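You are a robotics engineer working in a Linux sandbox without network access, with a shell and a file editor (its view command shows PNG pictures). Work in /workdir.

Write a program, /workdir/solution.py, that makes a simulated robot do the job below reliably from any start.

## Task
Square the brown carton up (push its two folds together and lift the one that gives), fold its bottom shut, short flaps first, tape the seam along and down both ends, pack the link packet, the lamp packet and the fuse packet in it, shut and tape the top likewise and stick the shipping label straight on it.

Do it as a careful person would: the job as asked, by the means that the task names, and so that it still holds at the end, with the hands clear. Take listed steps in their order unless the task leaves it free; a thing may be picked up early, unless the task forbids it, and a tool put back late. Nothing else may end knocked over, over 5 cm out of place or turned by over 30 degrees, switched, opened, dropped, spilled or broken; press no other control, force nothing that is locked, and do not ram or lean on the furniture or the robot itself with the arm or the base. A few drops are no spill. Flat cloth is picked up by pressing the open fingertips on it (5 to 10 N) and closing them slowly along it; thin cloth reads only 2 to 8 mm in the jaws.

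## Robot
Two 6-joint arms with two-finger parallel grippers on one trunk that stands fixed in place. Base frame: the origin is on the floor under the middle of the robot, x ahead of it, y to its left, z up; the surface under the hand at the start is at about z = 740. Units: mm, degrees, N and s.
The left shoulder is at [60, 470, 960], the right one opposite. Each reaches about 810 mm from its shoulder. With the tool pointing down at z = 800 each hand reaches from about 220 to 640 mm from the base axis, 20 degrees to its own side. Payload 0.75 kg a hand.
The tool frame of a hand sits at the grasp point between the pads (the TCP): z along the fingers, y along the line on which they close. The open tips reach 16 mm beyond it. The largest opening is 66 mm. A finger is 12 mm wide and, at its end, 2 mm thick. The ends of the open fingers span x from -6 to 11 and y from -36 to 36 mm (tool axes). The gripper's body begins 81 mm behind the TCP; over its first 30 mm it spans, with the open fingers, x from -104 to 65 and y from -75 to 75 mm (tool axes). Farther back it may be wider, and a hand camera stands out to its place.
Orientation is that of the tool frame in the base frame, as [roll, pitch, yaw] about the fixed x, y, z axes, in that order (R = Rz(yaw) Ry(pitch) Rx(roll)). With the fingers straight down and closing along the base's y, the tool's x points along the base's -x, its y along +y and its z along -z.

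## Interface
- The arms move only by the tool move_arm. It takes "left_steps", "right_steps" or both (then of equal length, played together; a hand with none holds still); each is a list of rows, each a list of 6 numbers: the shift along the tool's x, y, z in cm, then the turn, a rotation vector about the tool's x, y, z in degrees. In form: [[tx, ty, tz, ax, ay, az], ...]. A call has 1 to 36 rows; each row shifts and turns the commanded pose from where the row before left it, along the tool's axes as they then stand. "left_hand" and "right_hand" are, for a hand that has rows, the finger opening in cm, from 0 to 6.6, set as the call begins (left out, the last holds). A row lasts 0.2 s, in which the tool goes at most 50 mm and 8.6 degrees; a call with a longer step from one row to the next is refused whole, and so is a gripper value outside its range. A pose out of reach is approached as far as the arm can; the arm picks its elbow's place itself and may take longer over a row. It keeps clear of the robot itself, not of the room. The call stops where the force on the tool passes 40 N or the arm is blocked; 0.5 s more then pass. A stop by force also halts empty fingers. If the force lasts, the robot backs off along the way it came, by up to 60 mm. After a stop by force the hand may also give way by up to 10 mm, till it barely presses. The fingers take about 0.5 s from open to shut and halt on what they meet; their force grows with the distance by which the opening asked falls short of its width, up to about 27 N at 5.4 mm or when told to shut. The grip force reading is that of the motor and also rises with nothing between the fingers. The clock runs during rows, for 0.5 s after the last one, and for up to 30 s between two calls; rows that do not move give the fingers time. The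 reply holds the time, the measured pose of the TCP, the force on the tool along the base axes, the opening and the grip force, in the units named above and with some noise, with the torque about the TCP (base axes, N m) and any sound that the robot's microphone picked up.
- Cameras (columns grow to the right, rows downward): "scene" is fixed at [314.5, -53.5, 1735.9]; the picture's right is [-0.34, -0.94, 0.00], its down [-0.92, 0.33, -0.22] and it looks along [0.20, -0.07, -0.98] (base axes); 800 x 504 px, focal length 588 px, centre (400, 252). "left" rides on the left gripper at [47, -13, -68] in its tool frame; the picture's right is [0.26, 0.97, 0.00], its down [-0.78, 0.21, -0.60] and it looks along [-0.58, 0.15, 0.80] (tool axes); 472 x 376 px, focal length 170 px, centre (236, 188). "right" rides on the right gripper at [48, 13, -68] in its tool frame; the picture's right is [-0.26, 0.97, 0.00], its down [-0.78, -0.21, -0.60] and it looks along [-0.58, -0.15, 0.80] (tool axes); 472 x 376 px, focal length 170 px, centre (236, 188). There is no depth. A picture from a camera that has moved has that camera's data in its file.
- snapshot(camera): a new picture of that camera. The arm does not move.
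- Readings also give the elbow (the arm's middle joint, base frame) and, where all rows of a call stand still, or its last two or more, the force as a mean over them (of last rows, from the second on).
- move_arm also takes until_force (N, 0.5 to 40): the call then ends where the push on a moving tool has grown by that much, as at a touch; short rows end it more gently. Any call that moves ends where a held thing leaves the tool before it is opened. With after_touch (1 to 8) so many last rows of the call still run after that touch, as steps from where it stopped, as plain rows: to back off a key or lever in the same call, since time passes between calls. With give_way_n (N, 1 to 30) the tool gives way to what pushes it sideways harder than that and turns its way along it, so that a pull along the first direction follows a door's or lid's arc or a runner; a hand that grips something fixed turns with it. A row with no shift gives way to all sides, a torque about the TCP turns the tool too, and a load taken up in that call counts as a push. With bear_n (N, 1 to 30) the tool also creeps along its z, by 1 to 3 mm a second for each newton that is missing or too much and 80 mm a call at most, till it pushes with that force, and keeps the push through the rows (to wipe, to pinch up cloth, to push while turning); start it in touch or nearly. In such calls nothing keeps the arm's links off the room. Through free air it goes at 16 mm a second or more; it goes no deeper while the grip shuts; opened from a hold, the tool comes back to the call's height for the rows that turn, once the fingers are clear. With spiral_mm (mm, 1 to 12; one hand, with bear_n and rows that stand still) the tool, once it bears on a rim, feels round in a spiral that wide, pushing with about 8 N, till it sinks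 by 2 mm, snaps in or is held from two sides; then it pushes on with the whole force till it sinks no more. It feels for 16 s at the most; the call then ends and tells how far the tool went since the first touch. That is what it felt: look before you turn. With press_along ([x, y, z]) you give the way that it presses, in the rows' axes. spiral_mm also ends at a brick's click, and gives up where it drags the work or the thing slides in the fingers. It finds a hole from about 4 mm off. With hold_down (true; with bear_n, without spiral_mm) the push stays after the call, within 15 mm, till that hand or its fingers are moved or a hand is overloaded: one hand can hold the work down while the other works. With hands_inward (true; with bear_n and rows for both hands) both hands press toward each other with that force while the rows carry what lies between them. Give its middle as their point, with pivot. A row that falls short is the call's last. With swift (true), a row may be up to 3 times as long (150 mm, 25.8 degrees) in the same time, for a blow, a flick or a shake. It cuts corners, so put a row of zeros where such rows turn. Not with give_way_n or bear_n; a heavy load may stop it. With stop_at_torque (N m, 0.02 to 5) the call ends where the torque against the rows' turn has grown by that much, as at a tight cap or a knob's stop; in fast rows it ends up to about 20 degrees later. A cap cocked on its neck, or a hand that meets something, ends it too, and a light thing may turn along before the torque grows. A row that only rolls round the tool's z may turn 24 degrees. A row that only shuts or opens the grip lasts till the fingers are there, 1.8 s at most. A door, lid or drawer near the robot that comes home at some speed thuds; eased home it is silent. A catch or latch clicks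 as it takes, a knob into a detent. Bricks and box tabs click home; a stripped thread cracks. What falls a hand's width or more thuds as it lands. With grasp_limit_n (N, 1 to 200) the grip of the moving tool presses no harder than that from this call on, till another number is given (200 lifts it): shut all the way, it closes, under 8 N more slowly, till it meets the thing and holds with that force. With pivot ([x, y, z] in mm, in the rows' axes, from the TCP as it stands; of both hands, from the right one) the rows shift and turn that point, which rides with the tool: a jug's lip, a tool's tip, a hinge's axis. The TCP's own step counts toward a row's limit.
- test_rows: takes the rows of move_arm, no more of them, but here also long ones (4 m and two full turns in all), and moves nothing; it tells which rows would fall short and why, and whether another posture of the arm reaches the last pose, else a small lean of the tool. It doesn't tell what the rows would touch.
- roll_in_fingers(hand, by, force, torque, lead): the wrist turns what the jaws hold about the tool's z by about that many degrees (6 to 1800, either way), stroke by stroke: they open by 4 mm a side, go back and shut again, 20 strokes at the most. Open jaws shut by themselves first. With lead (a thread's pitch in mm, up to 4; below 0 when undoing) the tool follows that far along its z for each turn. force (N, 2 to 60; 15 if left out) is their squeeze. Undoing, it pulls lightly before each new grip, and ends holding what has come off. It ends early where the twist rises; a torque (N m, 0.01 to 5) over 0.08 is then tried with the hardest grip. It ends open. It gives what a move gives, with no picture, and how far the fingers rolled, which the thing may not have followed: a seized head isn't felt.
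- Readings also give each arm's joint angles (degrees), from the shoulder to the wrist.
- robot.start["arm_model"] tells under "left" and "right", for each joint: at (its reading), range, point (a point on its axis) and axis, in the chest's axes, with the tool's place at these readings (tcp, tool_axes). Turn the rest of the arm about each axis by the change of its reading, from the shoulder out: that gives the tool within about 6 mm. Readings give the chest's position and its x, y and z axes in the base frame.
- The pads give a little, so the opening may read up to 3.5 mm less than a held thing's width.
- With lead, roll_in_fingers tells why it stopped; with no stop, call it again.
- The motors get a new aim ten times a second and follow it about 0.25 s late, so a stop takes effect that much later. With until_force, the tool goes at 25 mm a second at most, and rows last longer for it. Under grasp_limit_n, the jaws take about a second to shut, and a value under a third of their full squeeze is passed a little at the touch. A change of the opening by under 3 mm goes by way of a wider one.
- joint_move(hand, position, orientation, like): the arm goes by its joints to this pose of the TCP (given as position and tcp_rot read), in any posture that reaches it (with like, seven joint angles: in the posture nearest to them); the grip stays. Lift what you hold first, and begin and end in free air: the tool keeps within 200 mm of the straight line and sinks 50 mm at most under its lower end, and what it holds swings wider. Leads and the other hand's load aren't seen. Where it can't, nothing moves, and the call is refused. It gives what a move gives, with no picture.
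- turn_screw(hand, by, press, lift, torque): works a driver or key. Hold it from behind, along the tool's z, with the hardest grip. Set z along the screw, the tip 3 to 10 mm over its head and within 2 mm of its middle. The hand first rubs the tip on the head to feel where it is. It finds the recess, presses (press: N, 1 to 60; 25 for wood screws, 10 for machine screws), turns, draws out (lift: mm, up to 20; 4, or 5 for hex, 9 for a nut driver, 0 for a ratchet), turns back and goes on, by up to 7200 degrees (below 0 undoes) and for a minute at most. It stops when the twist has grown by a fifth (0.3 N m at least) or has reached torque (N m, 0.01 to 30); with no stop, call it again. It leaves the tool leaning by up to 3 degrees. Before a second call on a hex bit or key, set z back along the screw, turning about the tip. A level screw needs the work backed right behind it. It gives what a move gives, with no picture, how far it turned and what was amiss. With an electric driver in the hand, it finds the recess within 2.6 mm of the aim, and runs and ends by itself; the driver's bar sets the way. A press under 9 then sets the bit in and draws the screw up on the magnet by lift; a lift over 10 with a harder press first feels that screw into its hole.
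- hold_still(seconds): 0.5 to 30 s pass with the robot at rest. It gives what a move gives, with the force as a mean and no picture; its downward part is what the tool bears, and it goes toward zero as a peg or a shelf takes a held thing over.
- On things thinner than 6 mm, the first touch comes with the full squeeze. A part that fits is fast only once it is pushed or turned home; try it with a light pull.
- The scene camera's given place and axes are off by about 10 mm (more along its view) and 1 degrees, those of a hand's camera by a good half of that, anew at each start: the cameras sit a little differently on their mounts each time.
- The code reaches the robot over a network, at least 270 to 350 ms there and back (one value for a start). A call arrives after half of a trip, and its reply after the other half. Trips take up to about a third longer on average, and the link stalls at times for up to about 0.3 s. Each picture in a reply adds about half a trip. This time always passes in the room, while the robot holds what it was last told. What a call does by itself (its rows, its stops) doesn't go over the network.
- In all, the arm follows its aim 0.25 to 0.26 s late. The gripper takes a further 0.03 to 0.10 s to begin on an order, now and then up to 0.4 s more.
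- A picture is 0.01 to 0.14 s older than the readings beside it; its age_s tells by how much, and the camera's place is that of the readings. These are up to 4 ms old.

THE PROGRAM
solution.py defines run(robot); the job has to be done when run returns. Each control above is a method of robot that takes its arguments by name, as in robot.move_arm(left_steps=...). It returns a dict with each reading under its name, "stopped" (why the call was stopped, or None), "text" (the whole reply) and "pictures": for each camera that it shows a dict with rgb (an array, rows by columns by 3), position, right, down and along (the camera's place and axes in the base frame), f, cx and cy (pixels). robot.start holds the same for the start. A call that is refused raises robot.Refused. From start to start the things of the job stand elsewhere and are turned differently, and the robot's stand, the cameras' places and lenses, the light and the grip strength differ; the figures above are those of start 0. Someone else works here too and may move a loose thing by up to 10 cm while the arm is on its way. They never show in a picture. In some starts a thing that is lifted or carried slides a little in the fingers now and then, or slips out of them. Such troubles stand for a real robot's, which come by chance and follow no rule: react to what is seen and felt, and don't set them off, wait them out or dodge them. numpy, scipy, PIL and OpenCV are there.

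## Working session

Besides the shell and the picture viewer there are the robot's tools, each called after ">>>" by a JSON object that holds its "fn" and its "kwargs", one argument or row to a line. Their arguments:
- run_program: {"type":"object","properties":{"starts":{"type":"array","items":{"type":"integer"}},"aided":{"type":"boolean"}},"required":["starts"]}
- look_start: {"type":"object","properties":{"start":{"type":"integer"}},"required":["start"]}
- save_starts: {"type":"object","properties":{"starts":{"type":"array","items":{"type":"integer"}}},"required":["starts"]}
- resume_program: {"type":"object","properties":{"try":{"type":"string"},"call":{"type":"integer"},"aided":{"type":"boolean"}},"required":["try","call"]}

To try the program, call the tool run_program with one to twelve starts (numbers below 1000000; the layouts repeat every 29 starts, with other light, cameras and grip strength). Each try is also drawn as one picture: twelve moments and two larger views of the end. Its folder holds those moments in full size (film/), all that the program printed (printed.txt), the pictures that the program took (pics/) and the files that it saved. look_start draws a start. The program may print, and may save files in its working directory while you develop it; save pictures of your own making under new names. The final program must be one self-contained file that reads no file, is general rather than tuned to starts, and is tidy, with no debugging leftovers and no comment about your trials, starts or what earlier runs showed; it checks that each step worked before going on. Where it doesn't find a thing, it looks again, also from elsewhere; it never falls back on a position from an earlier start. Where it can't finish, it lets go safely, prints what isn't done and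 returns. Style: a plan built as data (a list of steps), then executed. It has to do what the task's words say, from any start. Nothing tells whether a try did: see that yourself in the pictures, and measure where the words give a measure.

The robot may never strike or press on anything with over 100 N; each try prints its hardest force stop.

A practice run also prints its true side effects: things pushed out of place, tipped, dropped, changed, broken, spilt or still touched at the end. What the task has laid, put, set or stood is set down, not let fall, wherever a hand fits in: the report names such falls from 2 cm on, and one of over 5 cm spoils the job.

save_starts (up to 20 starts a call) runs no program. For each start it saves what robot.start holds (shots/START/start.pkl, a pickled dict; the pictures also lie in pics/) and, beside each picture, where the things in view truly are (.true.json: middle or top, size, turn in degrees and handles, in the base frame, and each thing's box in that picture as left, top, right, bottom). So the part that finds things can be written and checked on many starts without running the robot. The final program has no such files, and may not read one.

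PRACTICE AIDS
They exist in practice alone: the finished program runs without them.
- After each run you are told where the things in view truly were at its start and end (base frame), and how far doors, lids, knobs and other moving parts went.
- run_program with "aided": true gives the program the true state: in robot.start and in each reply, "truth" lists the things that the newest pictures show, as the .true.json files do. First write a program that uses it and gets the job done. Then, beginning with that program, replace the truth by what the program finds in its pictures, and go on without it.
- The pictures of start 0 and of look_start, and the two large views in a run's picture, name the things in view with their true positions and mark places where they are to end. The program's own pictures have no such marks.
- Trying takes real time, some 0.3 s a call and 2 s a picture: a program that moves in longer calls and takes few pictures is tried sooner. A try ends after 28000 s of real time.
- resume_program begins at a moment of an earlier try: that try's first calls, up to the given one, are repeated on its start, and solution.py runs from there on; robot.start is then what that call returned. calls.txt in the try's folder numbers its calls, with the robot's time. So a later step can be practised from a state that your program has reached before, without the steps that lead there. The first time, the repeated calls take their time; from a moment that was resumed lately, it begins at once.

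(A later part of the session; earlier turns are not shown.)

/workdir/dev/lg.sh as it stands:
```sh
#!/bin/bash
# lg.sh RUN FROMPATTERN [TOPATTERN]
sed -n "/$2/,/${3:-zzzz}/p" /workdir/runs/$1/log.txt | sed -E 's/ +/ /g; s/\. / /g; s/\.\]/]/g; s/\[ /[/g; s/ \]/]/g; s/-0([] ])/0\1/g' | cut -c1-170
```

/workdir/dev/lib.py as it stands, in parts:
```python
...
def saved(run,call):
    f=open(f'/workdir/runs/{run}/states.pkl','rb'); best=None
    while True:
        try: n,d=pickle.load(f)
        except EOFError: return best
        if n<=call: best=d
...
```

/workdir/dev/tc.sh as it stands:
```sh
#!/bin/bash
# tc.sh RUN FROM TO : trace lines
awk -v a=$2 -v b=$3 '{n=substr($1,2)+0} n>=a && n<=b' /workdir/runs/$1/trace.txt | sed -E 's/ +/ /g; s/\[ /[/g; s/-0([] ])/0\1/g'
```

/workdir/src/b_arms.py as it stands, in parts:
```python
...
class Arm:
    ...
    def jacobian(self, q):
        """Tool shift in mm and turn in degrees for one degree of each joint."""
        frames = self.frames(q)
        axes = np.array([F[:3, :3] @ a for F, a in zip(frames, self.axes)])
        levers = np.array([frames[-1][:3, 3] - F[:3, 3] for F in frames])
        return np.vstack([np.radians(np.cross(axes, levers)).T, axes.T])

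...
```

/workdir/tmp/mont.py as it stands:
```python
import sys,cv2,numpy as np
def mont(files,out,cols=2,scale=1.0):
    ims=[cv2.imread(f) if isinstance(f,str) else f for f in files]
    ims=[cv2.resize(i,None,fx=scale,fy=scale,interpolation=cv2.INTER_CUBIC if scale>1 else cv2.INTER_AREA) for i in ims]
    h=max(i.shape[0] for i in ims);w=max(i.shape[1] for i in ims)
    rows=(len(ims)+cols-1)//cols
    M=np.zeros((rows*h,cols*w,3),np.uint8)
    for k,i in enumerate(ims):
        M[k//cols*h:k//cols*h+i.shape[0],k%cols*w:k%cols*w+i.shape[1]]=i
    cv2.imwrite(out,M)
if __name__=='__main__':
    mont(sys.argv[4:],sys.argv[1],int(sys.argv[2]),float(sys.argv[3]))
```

View /workdir/runs/055_start8/film.png

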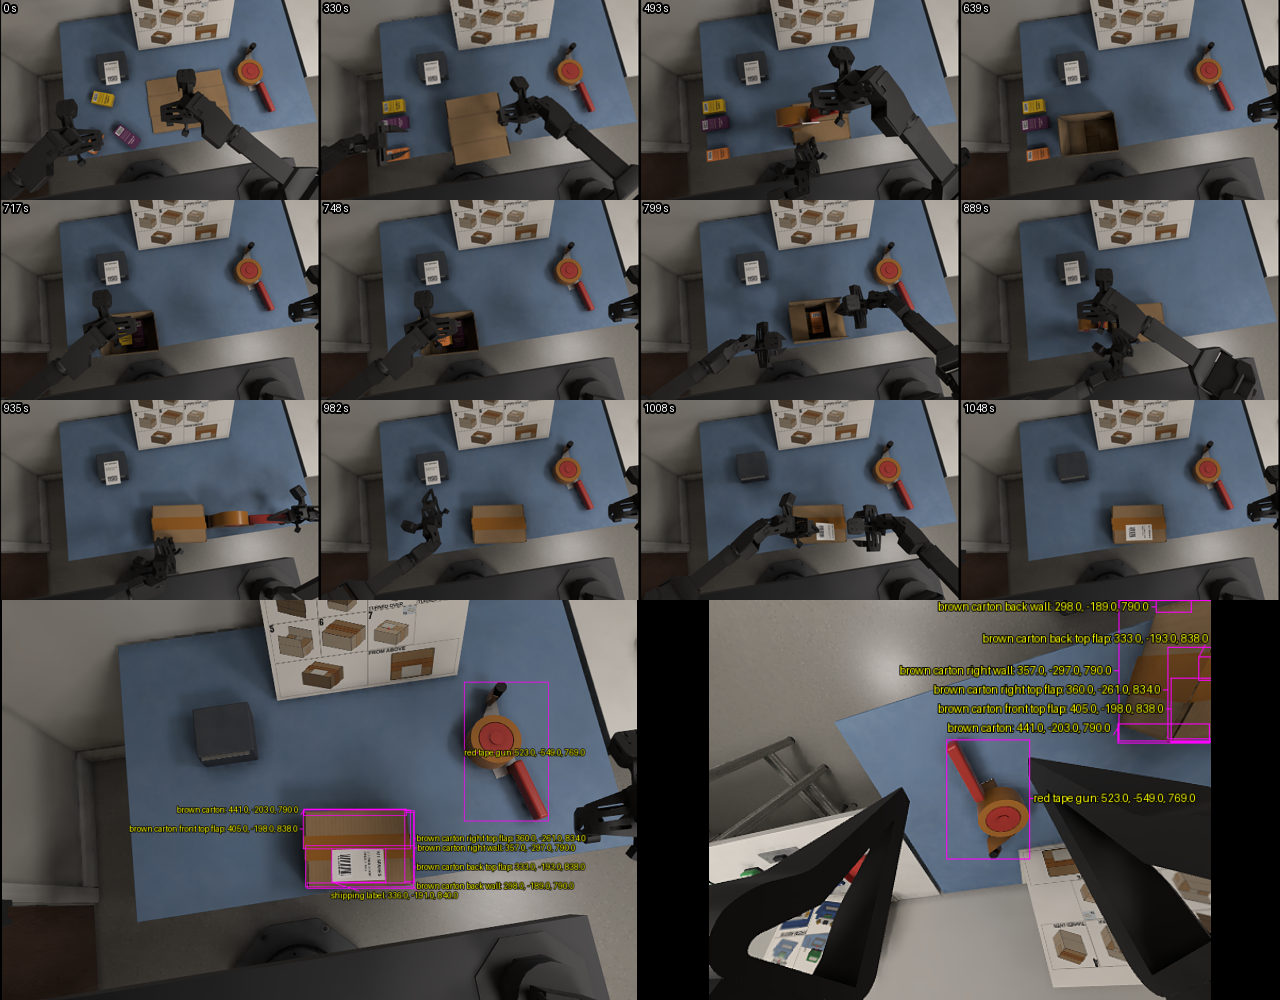

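```bash
cd /workdir
dev/lg.sh 055_start1 "STEP 2" "Trying"; dev/tc.sh 055_start1 172 195
```

```text
STEP 2 square the carton up call 84 t 162
DO square call 84 t 162
[87] loc square:160 [385 -198 -85 0 2] 0.98 err [4.2 2.5 0.8 -0.2 0.2] fl [0 0 0 0] [0 0]
[90] loc lay_straight:65 [385 -198 -85 0 2] 0.98 err [4.2 2.5 0.8 -0.2 0.2] fl [0 0 0 0] [0 0]
[92] loc lay_straight:70 [385 -199 -85 0 2] 1.0 err [4.7 1.9 0.7 -0.1 0.2] fl [0 0 0 0] [0 0]
[102] loc lay_straight:65 [368 -158 -90 0 2] 0.93 err [4 2.4 0.6 0 0.2] fl [0 0 0 0] [0 0]
[106] loc brace:87 [367 -159 -90 0 2] 0.95 err [3.8 1.8 0.5 0 0.2] fl [0 0 0 0] [0 0]
[118] loc square:164 [370 -127 -91 0 66] 0.9 err [4.1 1.8 0.9 0 -0.1] fl [0 0 0 0] [0 0]
[122] loc brace:87 [369 -127 -91 0 66] 0.87 err [3.8 1.8 0.7 0 -0.2] fl [0 0 0 0] [0 0]
[132] loc square:177 [369 -115 -89 0 85] 0.86 err [3.9 2.2 0.9 -0.1 0.1] fl [0 0 0 0] [0 0]
[136] loc brace:87 [369 -115 -90 0 85] 0.85 err [3.5 2 0.5 0 0.1] fl [0 0 0 0] [0 0]
[146] loc square:177 [368 -111 -89 0 90] 0.89 err [3.6 2.3 1 0 0.3] fl [0 0 0 0] [0 0]
STEP 3 shut and tape its bottom call 146 t 271
DO stand taping -90 call 146 t 271
[149] loc stand:216 [369 -111 -88 0 90] 0.9 err [3.8 2.6 1.1 0 0.2] fl [2 0 0 0] [2 0]
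[153] loc carry:197 [369 -111 -89 0 90] 0.84 err [3.9 2.7 1 0 0] fl [0 0 0 0] [2 0]
[164] loc carry:209 [358 -178 -89 -90 88] 0.88 err [2.8 2.8 0.6 0 0] fl [0 0 0 0] [1 -1]
DO fold_shorts call 164 t 301
[167] loc fold_shorts:71 [358 -177 -89 -90 88] 0.87 err [2.6 3.2 0.6 0 -0.1] fl [0 0 0 0] [1 -1]
DO fold_longs call 170 t 314
[173] loc catch_shorts:98 [357 -173 -88 -90 89] 0.9 err [1 4.1 1.5 0 -0.3] fl [0 62 0 58] [3 -3]
 [187] the right upper arm leant on something, up to 17 N
 [187] heard: thud
 [187] stopped in row 16 (left hand): the held thing left the tool; the commanded pose is now the measured one
 at ['fold_longs:137', 'fold_near:145', 'locate:127'] 199
Trying to shut and tape its bottom: cannot make out the carton.
[174] catch_shorts:100 l [282 -56 936] e[-1 1 -2] F[-3 5 0] w28 r [385 -239 942] e[0 0 -1] F[-5 -1 -1] w0 
[175] settle:422 l [283 -57 937] e[0 0 -1] F[-2 4 1] w28 
[176] catch_shorts:102 l [285 -102 938] e[0 0 0] F[-4 7 0] w28 
[177] catch_shorts:103 l [285 -117 911] e[1 0 2] F[-4 9 3] w28 r [384 -223 902] e[0 0 -2] F[0 -2 3] w0 
[178] catch_shorts:106 l [285 -117 911] e[1 0 1] F[0 0 1] w2 
[179] catch_shorts:107 l [287 -117 913] e[1 -1 3] F[-4 6 1] w3 
[180] catch_shorts:108 r [385 -222 1004] e[1 1 0] F[0 0 -4] w0 
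[181] fold_longs:122 r [444 -181 963] e[0 0 1] F[2 0 2] w0 
[182] fold_longs:126 l [259 -124 912] e[-27 -8 1] F[-4 1 0] w3 r [393 -192 920] e[17 -9 6] F[15 0 7] w0 
[183] fold_longs:128 r [391 -196 910] e[15 -12 -4] F[10 -1 14] w0 
[184] fold_longs:132 l [253 -127 911] e[-32 -11 1] F[-1 -8 0] w3 
[185] fold_longs:133 l [263 -123 916] e[-14 -6 1] F[2 -10 0] w22 
[186] fold_longs:134 l [282 -60 927] e[1 -2 0] F[5 -8 -2] w22 
[188] fold_near:144 l [267 -147 1018] e[-1 1 22] F[1 12 -1] w0 
[191] seek:81 l [315 192 1004] e[0 2 10] F[2 -4 0] w66 
[194] seek:81 l [397 232 1013] e[-1 0 9] F[-6 2 -1] w66 
```

View /workdir/runs/055_start1/film.png

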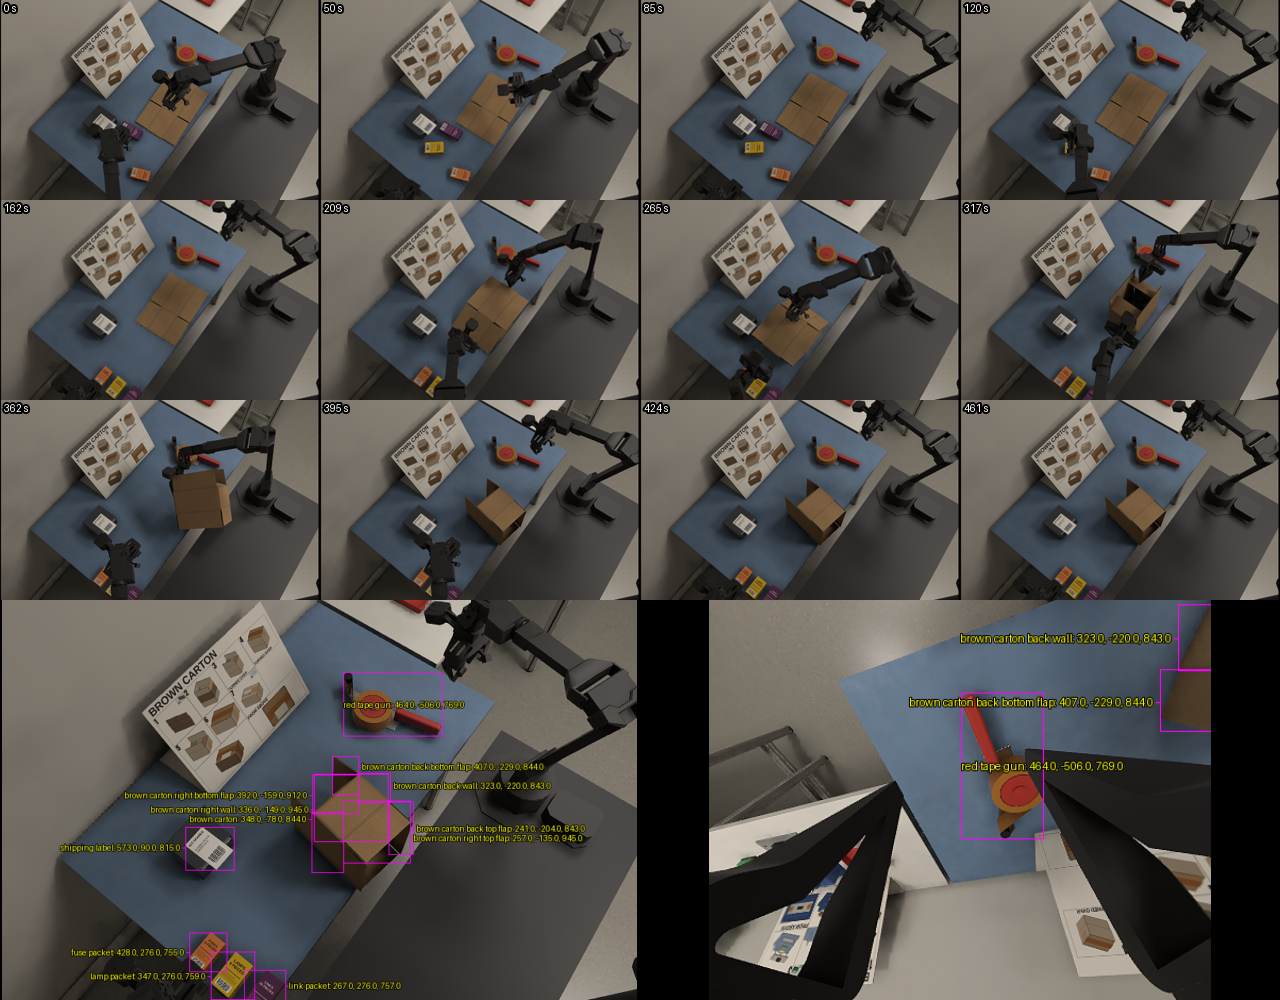

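```bash
cd /workdir; for s in 2 8 9; do grep -E "catch_shorts:10[367]|fold_longs:12[68]" runs/055_start$s/trace.txt | sed -E 's/ +/ /g; s/\[ /[/g; s/-0([] ])/0\1/g'; grep "loc catch_shorts" runs/055_start$s/log.txt | sed -E 's/ +/ /g; s/\. / /g; s/\.\]/]/g; s/\[ /[/g; s/ \]/]/g'; done
```

```text
[172] catch_shorts:103 l [289 -114 913] e[3 1 4] F[-4 8 1] w28 r [381 -226 902] e[0 -1 -2] F[-1 -1 3] w0 
[173] catch_shorts:106 l [288 -114 913] e[2 0 2] F[1 -2 1] w2 
[174] catch_shorts:107 l [289 -116 913] e[1 -2 3] F[-3 3 2] w2 
[178] fold_longs:126 l [285 -117 911] e[-3 -2 1] F[6 -7 1] w2 r [377 -187 913] e[1 -2 -1] F[6 0 5] w0 
[179] fold_longs:128 r [377 -187 911] e[1 -1 -3] F[2 -1 18] w0 
[421] catch_shorts:103 l [287 -112 843] e[1 0 2] F[-5 9 4] w28 r [375 -229 837] e[-1 -2 1] F[-5 -4 4] w0 
[422] catch_shorts:106 l [287 -113 843] e[1 0 1] F[3 -3 1] w2 
[423] catch_shorts:107 l [291 -112 844] e[3 0 2] F[-8 12 2] w3 
[426] fold_longs:126 l [283 -114 842] e[-5 -2 0] F[2 -3 1] w2 r [374 -191 848] e[3 -4 3] F[2 -2 7] w0 
[427] fold_longs:128 r [374 -192 842] e[2 -4 -3] F[2 0 13] w0 
[167] loc catch_shorts:98 [357 -174 -90 -90 90] 0.81 err [-9.4 0.5 -0.3 -0 -0.3] fl [0 63 0 58] [3 -2]
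[417] loc catch_shorts:98 [354 -176 -93 90 88] 0.78 err [-5.3 -1.5 -0.6 0.3 0.3] fl [0 60 0 54] [1 2]
[202] catch_shorts:103 l [308 -131 911] e[1 0 2] F[-1 3 2] w28 r [402 -239 904] e[-2 1 0] F[-4 -2 2] w0 
[203] catch_shorts:106 l [307 -132 911] e[1 0 1] F[4 -4 1] w2 
[204] catch_shorts:107 l [309 -132 912] e[0 0 2] F[2 -3 2] w3 
[207] fold_longs:126 l [307 -132 911] e[-2 -1 0] F[-5 6 0] w3 r [398 -201 916] e[1 0 2] F[4 1 6] w0 
[208] fold_longs:128 r [398 -200 912] e[1 0 -2] F[-1 0 14] w0 
[436] catch_shorts:103 l [314 -126 843] e[2 1 2] F[-4 9 2] w28 r [403 -243 836] e[1 -1 0] F[-4 -2 4] w0 
[437] catch_shorts:106 l [313 -127 843] e[1 0 1] F[4 -5 2] w2 
[438] catch_shorts:107 l [317 -127 844] e[2 0 2] F[-8 9 3] w3 
[443] fold_longs:126 l [313 -128 842] e[-1 -1 0] F[-2 4 3] w3 r [399 -202 848] e[1 0 2] F[5 1 4] w0 
[444] fold_longs:128 r [398 -202 843] e[0 -1 -2] F[-1 3 10] w0 
[199] loc catch_shorts:98 [378 -190 -89 -90 92] 0.79 err [-0.7 0.6 0.2 -0.1 1.6] fl [0 61 0 61] [2 -0]
[433] loc catch_shorts:98 [380 -190 -93 90 87] 0.82 err [1.8 0.7 0.1 0.3 -0.2] fl [0 62 1 59] [1 2]
[184] catch_shorts:103 l [291 -118 912] e[3 0 3] F[-6 8 0] w28 r [383 -232 904] e[0 -2 0] F[-2 -2 4] w0 
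[185] catch_shorts:106 l [291 -119 912] e[3 0 1] F[3 -5 2] w2 
[186] catch_shorts:107 l [292 -119 913] e[2 0 3] F[-7 9 1] w3 
[190] fold_longs:126 l [289 -120 911] e[-1 -1 1] F[8 -8 4] w2 r [377 -189 914] e[0 1 1] F[8 3 4] w0 
[191] fold_longs:128 r [376 -190 911] e[-1 0 -2] F[4 2 16] w0 
[435] catch_shorts:103 l [293 -111 843] e[1 0 2] F[-4 8 3] w28 r [379 -228 835] e[-2 -1 -1] F[-4 -2 3] w0 
[436] catch_shorts:106 l [293 -111 844] e[0 -1 1] F[4 -4 0] w2 
[437] catch_shorts:107 l [297 -110 845] e[3 0 3] F[-8 11 2] w3 
[441] fold_longs:126 l [289 -112 842] e[-5 -1 0] F[0 0 1] w2 r [381 -189 848] e[4 -3 3] F[3 -1 8] w0 
[442] fold_longs:128 r [380 -189 843] e[3 -3 -3] F[2 0 13] w0 
[179] loc catch_shorts:98 [358 -179 -91 -90 91] 0.83 err [-3.9 -1 -0.1 0.1 0.1] fl [0 62 0 58] [2 -1]
[431] loc catch_shorts:98 [359 -174 -94 90 87] 0.82 err [-0.9 -2 0.1 0.2 -0.1] fl [0 62 -0 54] [2 1]
```

```bash
cd /workdir; dev/lg.sh 055_start5 "STEP 1" "Trying to square" | grep -v "find link" | cut -c1-125 | awk 'NR<14 || /squar|brace|push|lay_s/'; dev/tc.sh 055_start5 84 90;  dev/tc.sh 055_start5 222 229
```

```text
STEP 1 lay the packets aside call 35 t 76
DO make_room call 35 t 76
[42] find lamp[374 114 -17]E[-17 2 -7] [0.3]
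 at ['make_room:81', 'pick_packet:93'] 42
Trying to lay the packets aside: the lamp packet has moved.
DO make_room call 48 t 104
[54] find lamp[395 112 -10]E[4 0 0] [1.0]
[69] find fuse[441 -8 -61]E[3 0 -1] [1.0]
[85] find fuse[319 170 0]E[4 0 0] [0.99]
 [90] stopped in row 5 (left hand): the held thing left the tool; the commanded pose is now the measured one
 at ['make_room:82', 'set_packet:110', 'reach:341', 'swing:320'] 90
Trying to lay the packets aside: a move was stopped: stopped in row 5 (left hand): the held thing left the tool; the commande
DO make_room call 97 t 192
STEP 2 square the carton up call 131 t 249
DO square call 131 t 249
[134] loc square:160 [443 -267 -59 0 2] 0.99 err [0 0.1 -0.4 -0.1 0.2] fl [0 0 0 0] [0 0]
[137] loc lay_straight:65 [443 -267 -59 0 2] 0.99 err [0 0.1 -0.4 -0.1 0.2] fl [0 0 0 0] [0 0]
[139] loc lay_straight:70 [442 -267 -59 0 2] 0.99 err [-0.2 0.1 -0.5 0 0.2] fl [0 0 0 0] [0 0]
[148] loc lay_straight:65 [389 -225 -62 0 2] 1.0 err [0.1 0.5 -0.4 -0.2 0.2] fl [0 0 0 0] [0 0]
[150] loc lay_straight:70 [390 -225 -62 0 2] 0.99 err [0.4 0.5 -0.6 0 0.2] fl [0 0 0 0] [0 0]
[160] loc lay_straight:65 [379 -194 -123 0 2] 1.0 err [0.4 0.6 -0.4 0.1 0.2] fl [0 0 0 0] [0 0]
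[162] loc lay_straight:70 [379 -194 -123 0 2] 1.0 err [0.7 0.8 -0.4 0.1 0.2] fl [0 0 0 0] [0 0]
[172] loc lay_straight:65 [381 -194 -123 0 2] 0.99 err [0.3 0.7 -0.3 0.1 0.2] fl [0 0 0 0] [0 0]
[174] loc lay_straight:70 [382 -193 -124 0 2] 0.99 err [0.8 0.9 -0.5 0.1 0.2] fl [0 0 0 0] [0 0]
[184] loc lay_straight:65 [380 -183 -122 0 2] 0.98 err [0.6 0.5 -0.5 0 0.2] fl [0 0 0 0] [0 0]
[186] loc lay_straight:70 [380 -182 -122 0 2] 1.0 err [1 0.7 -0.5 0.1 0.2] fl [0 0 0 0] [0 0]
[196] loc lay_straight:65 [289 -168 -97 0 2] 0.78 err [0.4 2 -0.4 0 0.2] fl [0 0 0 0] [0 0]
[198] loc lay_straight:70 [289 -168 -97 0 2] 0.59 err [0.3 1.7 -0.4 0.1 0.2] fl [0 0 0 0] [0 0]
[208] loc lay_straight:65 [301 -166 -90 0 2] 0.92 err [0.6 1.7 -0.2 0 0.2] fl [0 0 0 0] [0 0]
[212] loc brace:87 [301 -166 -90 0 2] 0.94 err [0.7 1.1 -0.3 0 0.2] fl [0 0 0 0] [0 0]
[223] loc square:164 [301 -134 -90 0 65] 0.84 err [0.1 1 -0.5 0 0.1] fl [0 0 0 0] [0 0]
[227] loc brace:87 [301 -134 -90 0 65] 0.82 err [0.1 1.2 -0.4 0 0] fl [0 0 0 0] [0 0]
 at ['square:176', 'overbend:149', 'move:368', 'play:399'] 229
Trying to square the carton up: a move was stopped: stopped in row 5 (left hand): the force on the tool passed its limit at 4
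[86] pick_packet:95 l [318 171 779] e[-1 0 0] F[0 -1 3] w64 
[87] pick_packet:97 l [318 171 751] e[-1 1 0] F[1 -1 2] w64 
[88] pick_packet:98 l [317 171 750] e[-2 1 -1] F[-3 2 1] w44 
[89] pick_packet:102 l [319 170 815] e[-1 -1 -1] F[0 -1 -6] w44 
[224] brace:85 l [301 23 802] e[-1 1 -2] F[-4 3 3] w66 r [300 -259 914] e[0 0 -1] F[-4 -2 0] w66 
[228] brace:89 l [302 14 750] e[0 1 -2] F[-2 3 4] w66 r [300 -259 888] e[-1 0 -2] F[-1 0 1] w49 
```

View /workdir/runs/055_start5/film.png

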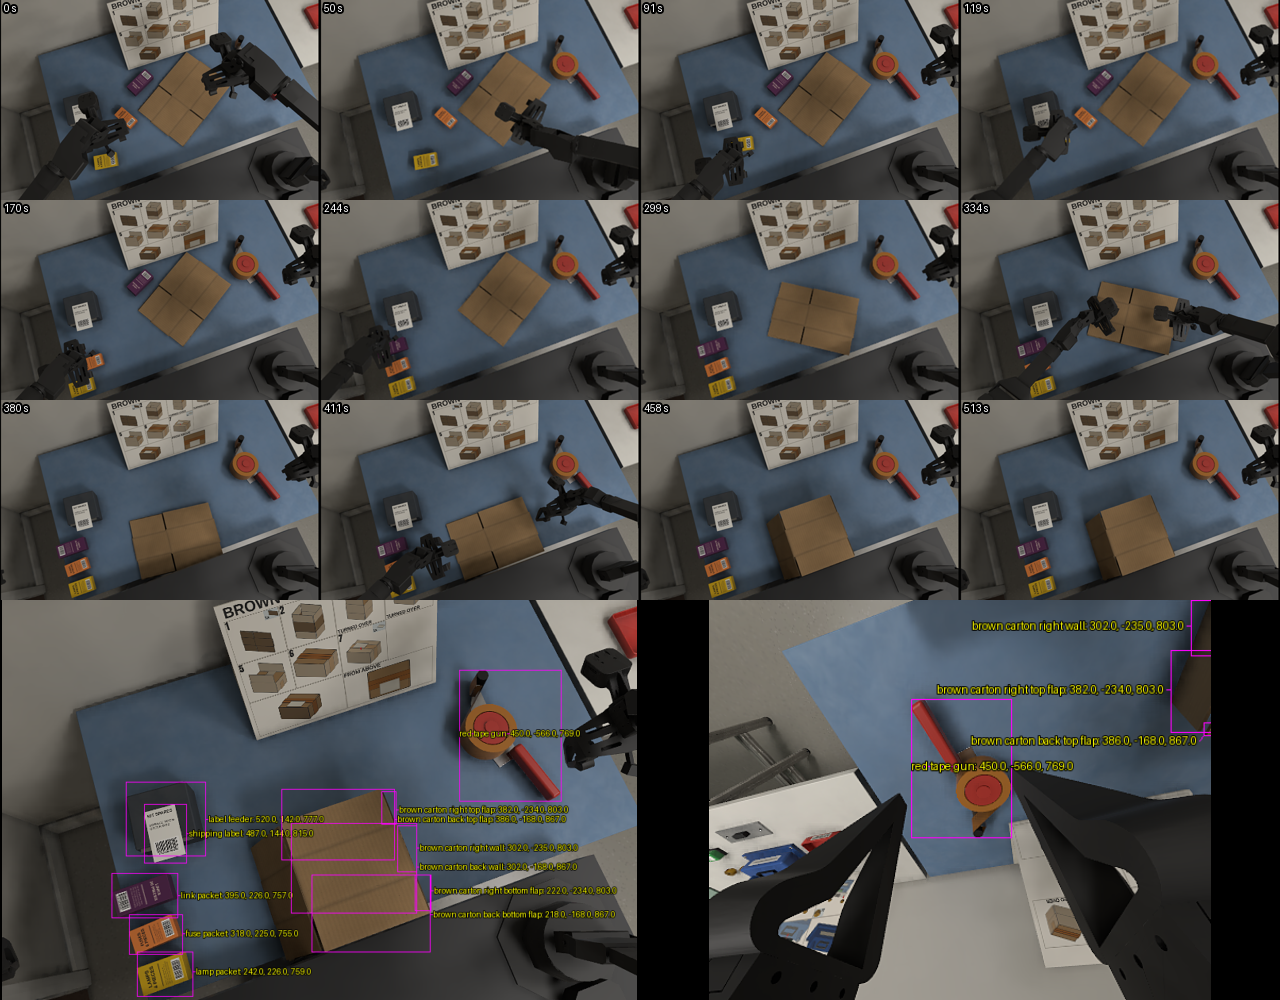

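```bash
cd /workdir; grep -E "^ *(228|229|230|246)\b" runs/055_start5/calls.txt | cut -c1-200; python - <<'E'
import sys; sys.path.insert(0,'dev')
from lib import *
for run,c in (('055_start5',228),('055_start5',229),('055_start5',245),('055_start5',246),('055_start1',123),('055_start1',124),('055_start9',88),('055_start9',89),('055_start2',127),('055_start2',128)):
    d=saved(run,c)
    for h in HANDS[run in('055_start9','055_start2'):][:1]:
        a=d['arms'][h]; J=a.jacobian(a.q); print(run,c,h,a.q,a.q-a.goal,'tip',at(a.now,TIP),'F',a.force,a.trim, a.push)
E
dev/tc.sh 055_start9 78 89
```

```text
228 441.1 s move_arm
229 443.0 s move_arm
230 444.5 s move_arm
246 470.2 s move_arm
055_start5 228 left [  49.3   41.6  112.   116.7   39.4 -150.6] [-0.2  0.3 -0.2 -0.6  0.2  0. ] tip [302.   14.3 749.7] F [-1.8  3.1  4. ] [0. 0. 0. 0. 0. 0.] [0. 0. 0.]
055_start5 229 left [  49.7   43.1  110.5  117.7   38.9 -150.4] [-1.1 -0.5  1.2 -0.3  0.5 -0.1] tip [304.9   9.4 743.3] F [-1.4  1.8  2.3] [0. 0. 0. 0. 0. 0.] [  0.   0. -10.]
055_start5 245 left [ 49.1  41.3 112.4 -63.1 -35.5  29. ] [-0.1  0.2 -0.2 -0.3 -0.   0. ] tip [302.1  16.5 750.5] F [-1.7  3.   3.8] [0. 0. 0. 0. 0. 0.] [0. 0. 0.]
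055_start5 246 left [ 49.6  42.7 111.2 -62.  -35.   29.3] [-0.9 -0.7  1.4  0.1 -0.3 -0.2] tip [303.9  12.1 743.7] F [0.1 1.2 1. ] [0. 0. 0. 0. 0. 0.] [  0.   0. -10.]
055_start1 123 left [  43.3   45.   102.    98.9   37.8 -144.1] [-0.  -0.2  0.6  0.3 -0.1 -0.1] tip [370.1  21.2 751.1] F [-3.   4.   3.3] [0. 0. 0. 0. 0. 0.] [0. 0. 0.]
055_start1 124 left [  43.9   47.1   99.3   98.8   37.1 -142.9] [-0.7 -0.3  0.6 -0.4  0.1  0.4] tip [374.2  12.5 743.1] F [-6.3 13.3 16.6] [0. 0. 0. 0. 0. 0.] [  0.   0. -10.]
055_start9 88 right [ 11.4  10.7 130.3  33.2  39.1 -11. ] [-0.1 -0.4 -0.2 -0.1  0.1  0.1] tip [ 352.  -335.4  808.1] F [  0.9 -29.3   5.5] [ 0.1 -0.3 -0.2 -0.2  0.1  0.1] [-0.2 30.4 -5.9]
055_start9 89 right [ 11.   10.7 130.3  33.3  39.2 -11.6] [-0.5 -0.4 -0.2 -0.   0.2 -0.5] tip [ 352.6 -337.4  808.1] F [ 1.3 -1.8  1. ] [ 0.1 -0.3 -0.2 -0.2  0.1  0.1] [-0.2 33.4 -6.5]
055_start2 127 right [ 40.   17.3 104.6  16.8  44.7  27.2] [ 0.2  0.1 -0.  -0.   0.1 -0.2] tip [ 370.4 -154.5  865.2] F [-3.1 -1.9  2.9] [0. 0. 0. 0. 0. 0.] [ 0.  0. -8.]
055_start2 128 right [48.7 30.5 85.6  2.4 52.9 45.7] [-1.3 -3.6 -0.6  0.2  0.5 -1. ] tip [387.5 -93.3 843.1] F [2.6 4.4 4. ] [0. 0. 0. 0. 0. 0.] [ 0.  0. -8.]
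[78] brace:89 l [347 26 749] e[0 0 0] F[-4 5 3] w66 r [347 -354 751] e[-3 -1 -3] F[-1 -1 2] w15 
[79] settle:422 r [351 -354 754] e[1 0 1] F[-1 -1 -5] w15 
[80] push_folds:114 l [347 20 742] e[0 2 1] F[-5 8 6] w66 r [350 -350 746] e[0 0 1] F[-2 -1 0] w15 
[81] push_folds:116 l [348 11 742] e[1 4 1] F[-7 23 9] w66 r [352 -342 746] e[3 -2 1] F[-1 -17 0] w13 
[82] push_folds:118 l [349 11 742] e[1 3 1] F[-1 15 8] w66 r [352 -337 807] e[3 -2 2] F[-1 -13 -1] w13 
[83] push_folds:127 l [349 11 742] e[1 3 1] F[-2 20 7] w66 r [353 -337 808] e[3 -1 3] F[-1 -18 1] w13 
[84] push_folds:127 l [349 11 742] e[1 3 1] F[2 19 8] w66 r [353 -337 808] e[3 -1 3] F[2 -18 2] w13 
[85] push_folds:127 l [349 11 742] e[1 3 1] F[3 19 12] w66 r [352 -336 808] e[3 -1 3] F[1 -21 3] w12 
[86] push_folds:127 l [349 11 742] e[1 3 1] F[-3 24 9] w66 r [352 -336 808] e[3 -1 3] F[1 -24 5] w12 
[87] push_folds:127 l [349 11 742] e[1 3 1] F[-2 25 12] w66 r [352 -336 808] e[3 0 3] F[-1 -27 4] w11 
[88] push_folds:127 l [349 11 742] e[1 3 1] F[-3 25 10] w66 r [352 -335 808] e[3 0 3] F[1 -29 6] w11 
```

```bash
cd /workdir; for r in 055_start{1,2,5,8,9} 047_start{0,6,8,9}; do echo -n "$r: "; grep -E "loc square|Trying to sq" runs/$r/log.txt | sed -E 's/ +/ /g; s/\. / /g; s/\.\]/]/g; s/\[ /[/g' | awk '/Trying/{printf "X "} /loc/{printf "%s ", $8}'; grep -E "push_folds" runs/$r/trace.txt | awk '{printf "%s ", substr($2,12)}'; echo; done; dev/tc.sh 055_start2 124 128;  dev/tc.sh 055_start1 139 142; dev/tc.sh 055_start5 151 153;  dev/tc.sh 055_start5 163 165; dev/tc.sh 055_start5 187 189; dev/lg.sh 055_start8 "STEP 2" "brace" | grep lay_straight:65 | cut -c1-60
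```

```text
055_start1: 2] 66] 85] 90] 114 116 118 129 132 133 
055_start2: 2] 66] 84] X 90] 114 116 118 129 132 133 
055_start5: 2] 65] X 64] X 62] X 114 116 118 129 132 133 
055_start8: 2] 65] 84] 89] 114 116 118 129 132 133 
055_start9: 2] X move 2] 65] 84] X 89] 114 116 118 127 127 127 127 127 127 114 116 118 129 132 133 
047_start0: 2] 65] 86] 90] 111 113 115 126 129 130 
047_start6: 2] 65] 84] 90] 111 113 115 126 129 130 
047_start8: 2] 65] 84] 89] 111 113 115 124 124 126 129 130 
047_start9: 2] 65] 84] 89] 111 113 115 124 124 124 124 124 124 126 129 130 
[124] brace:89 l [374 -1 750] e[0 1 -1] F[-4 4 4] w66 r [371 -231 900] e[-1 0 -2] F[2 0 3] w44 
[125] overbend:149 l [376 -8 743] e[3 7 0] F[-9 15 18] w66 r [370 -230 876] e[-2 1 0] F[-1 -1 8] w44 
[126] bend:144 r [371 -155 865] e[-2 1 -1] F[-5 -3 3] w44 
[127] overbend:152 l [377 133 863] e[2 1 0] F[5 -2 -4] w66 
[139] bend:144 r [368 -142 865] e[-1 2 -1] F[-3 -1 4] w44 
[140] overbend:152 l [368 143 863] e[0 0 -1] F[5 -3 -4] w66 
[141] bend:144 r [383 -78 843] e[14 5 32] F[-10 -16 31] w43 
[142] overbend:154 r [369 -204 928] e[-1 1 0] F[0 0 -5] w44 
[151] lay_straight:72 l [359 -169 756] e[2 -1 5] F[-4 7 5] w0 r [462 -352 752] e[-1 1 0] F[1 -1 5] w0 
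[152] lay_straight:73 l [359 -169 756] e[3 -1 5] F[1 -3 9] w0 r [461 -352 751] e[-1 1 -1] F[-1 -1 9] w0 
[153] lay_straight:74 l [296 -99 752] e[-5 -1 1] F[0 0 2] w0 r [295 -308 751] e[-7 2 -1] F[3 0 0] w0 
[163] lay_straight:72 l [419 -141 756] e[1 -2 5] F[-5 6 6] w0 r [296 -314 751] e[-3 1 -1] F[0 -1 4] w0 
[164] lay_straight:73 l [419 -141 755] e[1 -2 4] F[2 -2 9] w0 r [296 -314 751] e[-3 1 -1] F[2 1 8] w0 
[165] lay_straight:74 l [286 -102 748] e[-15 -3 -4] F[1 -1 0] w0 r [298 -309 751] e[-5 2 -1] F[-2 -2 0] w0 
[187] lay_straight:72 l [418 -130 754] e[1 -2 4] F[-7 10 6] w0 r [300 -305 752] e[-2 0 0] F[0 0 6] w0 
[188] lay_straight:73 l [419 -130 755] e[1 -2 5] F[2 -2 7] w0 r [299 -305 751] e[-3 0 -1] F[1 0 6] w0 
[189] lay_straight:74 l [298 -103 753] e[-2 -3 3] F[4 -2 4] w0 r [301 -307 754] e[-2 4 2] F[-3 -2 5] w0 
[92] loc lay_straight:65 [472 -259 -90 0 2] 0.98 err [1.7 1.
[103] loc lay_straight:65 [432 -214 -97 0 2] 0.98 err [1.6 1
[115] loc lay_straight:65 [398 -172 -100 0 2] 0.95 err [1.7 
[127] loc lay_straight:65 [367 -159 -90 0 2] 0.97 err [1.6 1
```

```bash
cd /workdir; dev/tc.sh 055_start1 127 127; dev/tc.sh 055_start2 113 114; cat dev/savelayout.py; python - <<'E'
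import sys; sys.path.insert(0,'dev')
from lib import *
for s in (1,2,3,5,8,9):
    d=saved(f'055_start{s}',40); print(s,d['table'][:2,3],{k:v[:2] for k,v in d['stations'].items()},d['places']['label'],d['places']['gun'])
for k in range(19):
    try: pl,c,tb=pickle.load(open(f'ck/layout{k}.pkl','rb')); print(k,tb,c.round(),pl['label'].round(),pl['gun'].round())
    except Exception as e: pass
E
```

```text
[127] bend:144 r [379 -79 844] e[9 2 20] F[-6 -11 22] w43 
[113] overbend:152 l [388 145 863] e[3 3 -1] F[5 -3 -5] w66 
[114] bend:144 r [383 -93 843] e[8 -1 19] F[-7 -12 19] w44 
import sys; sys.path.insert(0,'/workdir/dev')
from lib import *
for r in sys.argv[1:]:
    r=r.rstrip('/').split('/')[-1]; n=int([l for l in open(f'/workdir/runs/{r}/log.txt') if l.startswith('STEP 1 ')][0].split()[-3]); d=saved(r,n)
    pickle.dump((d['places'],d['carton'][:3],np.r_[d['table'][:2,3],heading(d['table'][:,0])]),open(f"/workdir/ck/layout{int(r.split('start')[1])%29}.pkl",'wb'))
1 [244.1 326.4] {'flat': array([ 365., -160.]), 'turning': array([ 385., -160.]), 'taping': array([ 355., -178.]), 'packing': array([355.,  -5.])} [574.1  94.8   0.5] [ 470.5 -499.3   12.9]
2 [246.4 324.8] {'flat': array([ 365., -160.]), 'turning': array([ 385., -160.]), 'taping': array([ 355., -178.]), 'packing': array([355.,  -5.])} [568.3 138.3   1.3] [ 469.2 -516.1   22. ]
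3 [343.4 250.9] {'flat': array([ 400., -160.]), 'turning': array([ 433.4, -160. ]), 'taping': array([ 425.4, -216.7]), 'packing': array([403.4,  -5. ])} [604.8  56.5  -8.3] [ 575.1 -554.8   14.9]
5 [200.3 277.8] {'flat': array([ 300., -165.]), 'turning': array([ 385., -160.]), 'taping': array([ 355., -178.]), 'packing': array([346.7,  -5. ])} [490.5 144.   -3.7] [ 447.3 -565.2   14. ]
8 [296.4 276.5] {'flat': array([ 365., -160.]), 'turning': array([ 386.4, -160. ]), 'taping': array([ 378.4, -190.9]), 'packing': array([356.4,  -5. ])} [625.1  41.    0.1] [ 515.9 -552.3   11.7]
9 [244.9 324.2] {'flat': array([ 350., -160.]), 'turning': array([ 385., -160.]), 'taping': array([ 355., -178.]), 'packing': array([355.,  -5.])} [548.9  67.1 -27.6] [ 499.2 -488.9    7.1]
0 [298.5 274.6   0.1] [ 496. -236.  -73.] [646.  92.   8.] [ 537. -530.   -6.]
1 [228. 340.   0.] [ 381. -201.  -86.] [573.  90.   0.] [ 480. -470.   10.]
2 [304. 320.  12.] [ 377. -246.  -94.] [570. 143.   2.] [ 481. -518.   19.]
3 [368. 316.   0.] [ 540. -238. -102.] [609.  62.  -8.] [ 607. -555.   15.]
4 [312. 296.  -4.] [ 408. -293.  -82.] [630.  99.  14.] [ 532. -564.   11.]
5 [200.4 277.2  -0.5] [ 442. -267.  -59.] [490. 144.  -4.] [ 446. -565.   15.]
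6 [244.4 324.2  -0.2] [ 417. -213.  -90.] [572.  87.  -0.] [ 460. -506.   11.]
7 [292.2 272.3  -0.1] [ 503. -239. -137.] [644.  70.  29.] [ 492. -522.    5.]
8 [296.6 276.2   0. ] [ 472. -259.  -90.] [625.  41.   0.] [ 515. -553.   11.]
9 [244.9 324.5  -0.2] [ 478. -216.  -20.] [549.  68. -27.] [ 499. -490.    6.]
10 [300. 328.  -2.] [ 383. -238. -113.] [615.  95.  -7.] [ 492. -500.    6.]
11 [284. 140.   0.] [ 550. -311.  -84.] [640.  76.  18.] [ 511. -556.   -3.]
12 [176. 252.   0.] [ 385. -277.  -61.] [521.  20. -11.] [ 399. -548.   20.]
13 [200.  273.7  -0.3] [ 415. -282.  -98.] [532.  12.  -2.] [ 427. -568.   18.]
14 [296. 288.   0.] [ 470. -260.  -90.] [623.  40.   0.] [ 514. -556.   10.]
15 [284. 272.  -2.] [ 411. -274.  -75.] [631.  86.  16.] [ 527. -519.   14.]
16 [236. 320.   0.] [ 415. -245.  -65.] [591. 106.   3.] [ 493. -513.  -12.]
17 [240. 288.   0.] [ 442. -292.  -79.] [564.  44.  -3.] [ 499. -575.   22.]
18 [260. 384.   0.] [ 450. -173.  -82.] [663. 144.   3.] [ 550. -478.   -3.]
```

```bash
cd /workdir; python - <<'E'
import cv2,glob
f=sorted(glob.glob('runs/055_start3/pics/*scene.png'))[-1]; cv2.imwrite('tmp/m.png',cv2.imread(f))
E
```

```text
(no output)
```

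View /workdir/tmp/m.png

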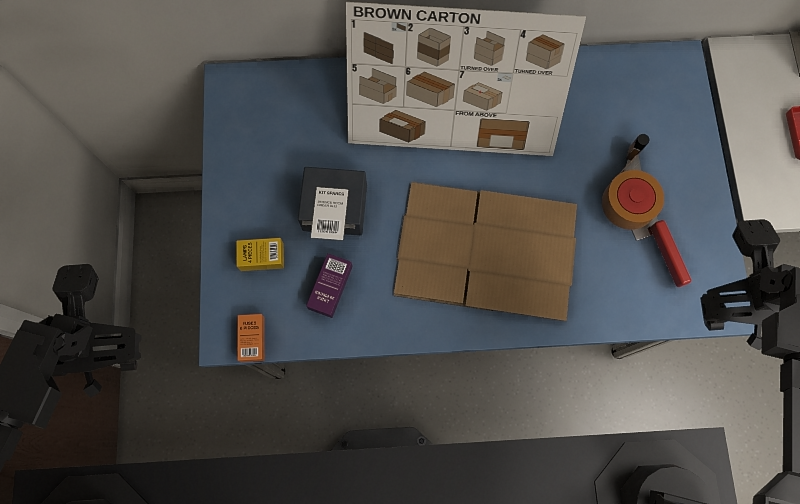

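```bash
cd /workdir; python dev/savelayout.py 055_start{1,2,3,5,8,9}; dev/lg.sh 055_start9 "STEP 9" | cut -c1-140 | grep -v "loc "; dev/lg.sh 055_start8 "STEP 9" | grep "] label"; dev/lg.sh 055_start2 "STEP 9" | grep "] label"; python - <<'E'
import sys; sys.path.insert(0,'dev')
from lib import *
for run,cs in (('055_start9',(520,521,)),('055_start1',(215,216)),('055_start2',(511,515,519,520,524,525))):
  for c in cs:
    d=saved(run,c)
    print(run,c,*[(h[0],a.q.round(),a.known) for h,a in d['arms'].items()])
E
grep -h "out of reach" runs/055_start9/printed.txt runs/055_start9/calls.txt | head -3; dev/tc.sh 055_start8 522 550
```

```text
STEP 9 stick the label on call 516 t 924
DO stick_label call 516 t 924
[520] find label[549 67 -28] [0.91]
 [521] left hand out of reach, approached as far as the arm can: row 13 (row 13: the arm can't take that pose from this posture; short by 45
 at ['stick_label:76', 'peel_label:58', 'reach:341', 'swing:320'] 521
Trying to stick the label on: a move was stopped: out of reach.
DO stick_label call 528 t 951
[531] find label[549 67 -28] [0.89]
[534] find label[549 67 -28] [0.95]
[548] label [3.2 0.2 7.1 -0.7] 0.93 (array([15 , -34.4, 58.5]), np.float64(-0.5205871690301933), 47)
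STEP 10 see that the label is straight call 560 t 1014
DO check_label call 560 t 1014
STEP 11 bring the hands clear call 565 t 1018
DO park call 565 t 1018
END call 566 t 1024
[537] label [1.1 -1.6 5.8 0.5] 0.98 (array([18.5, -37.9, 63.5]), np.float64(1.0811098355922013), 46)
[535] label [1.3 -0.7 6.9 0.1] 0.95 (array([14.4, -29.4, 63.5]), np.float64(1.2187156775022459), 47)
055_start9 520 ('l', array([ 19., -14., 113.,   0.,  81.,  21.]), True) ('r', array([-18., -13., 112.,   1.,  81., -15.]), True)
055_start9 521 ('l', array([ 38.,  14., 120.,   8.,   1.,  69.]), True) ('r', array([-18., -13., 112.,   1.,  82., -15.]), True)
055_start1 215 ('l', array([ 33.,   7.,  88.,   6.,  78., -45.]), True) ('r', array([ -4.,   5.,  93.,  16.,  85., -85.]), True)
055_start1 216 ('l', array([ 41.,  21., 100., -14.,   2., -48.]), True) ('r', array([ -5.,  10., 129., -34., -12., -59.]), True)
055_start2 511 ('l', array([ 50.,  44.,  99.,  71., -50.,  51.]), True) ('r', array([-18., -14., 112.,  -2.,  78., -20.]), True)
055_start2 515 ('l', array([ 62.,  37., 113.,  77., -57.,  58.]), True) ('r', array([ 23., -16., 142.,  30.,  41., -81.]), True)
055_start2 519 ('l', array([ 66.,  24., 117.,  87., -58.,  46.]), True) ('r', array([ 20., -26., 132.,  23.,  60., -73.]), True)
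055_start2 520 ('l', array([ 46.,   9., 114.,  42.,  -1.,  44.]), True) ('r', array([  5., -21., 124.,  13.,  67., -52.]), True)
055_start2 524 ('l', array([ 47.,   2., 119.,  43.,   0.,  43.]), False) ('r', array([  5., -21., 124.,  13.,  67., -51.]), False)
055_start2 525 ('l', array([ 47.,   2., 119.,  43.,   0.,  43.]), False) ('r', array([  3., -23., 108.,  13.,  84., -49.]), False)
[522] peel_label:58 l [525 39 850] e[0 -2 0] F[-4 5 3] w66 
[525] peel_label:61 l [525 40 850] e[-1 -2 0] F[2 -2 -1] w66 
[526] peel_label:62 l [557 42 818] e[0 0 0] F[-5 6 4] w24 
[527] peel_label:64 l [590 41 812] e[-1 0 -1] F[-6 6 3] w24 
[528] peel_label:66 l [592 40 822] e[2 -2 9] F[-4 2 6] w0 
[529] peel_label:68 l [489 42 823] e[-2 0 -4] F[5 -6 -6] w0 
[530] stick_label:78 r [322 -310 887] e[1 0 -2] F[1 0 3] w66 
[533] stick_label:80 l [338 -183 931] e[1 0 3] F[-2 5 1] w0 
[534] settle:422 l [337 -181 920] e[0 2 -8] F[7 -11 -2] w0 
[535] settle:422 l [336 -183 929] e[-1 -1 0] F[2 -4 -3] w0 
[538] stick_label:83 l [338 -184 937] e[-2 -2 8] F[-3 6 2] w0 
[539] settle:422 l [338 -181 926] e[-1 1 -3] F[0 -1 2] w0 
[540] settle:422 l [340 -183 929] e[0 -1 0] F[1 0 -3] w0 
[541] stick_label:85 l [342 -158 852] e[0 -1 5] F[-2 4 3] w0 
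[542] stick_label:86 r [334 -207 865] e[0 -1 -1] F[-5 -3 2] w30 
[543] stick_label:87 r [334 -208 842] e[0 -2 -2] F[-4 -3 8] w30 
[544] let_go:35 l [345 -157 850] e[2 -1 3] F[1 -1 1] w6 
[545] stick_label:89 l [345 -127 844] e[-1 -1 -3] F[7 -8 -4] w6 
[546] stick_label:90 l [359 -46 917] e[2 1 -1] F[5 -7 -3] w6 
[548] stick_label:92 r [334 -227 854] e[2 -2 -3] F[0 1 -4] w30 
[549] stick_label:94 r [325 -295 911] e[2 0 -3] F[5 2 -1] w66 
[550] park:332 l [325 380 1005] e[0 0 1] F[6 -1 1] w6 
```

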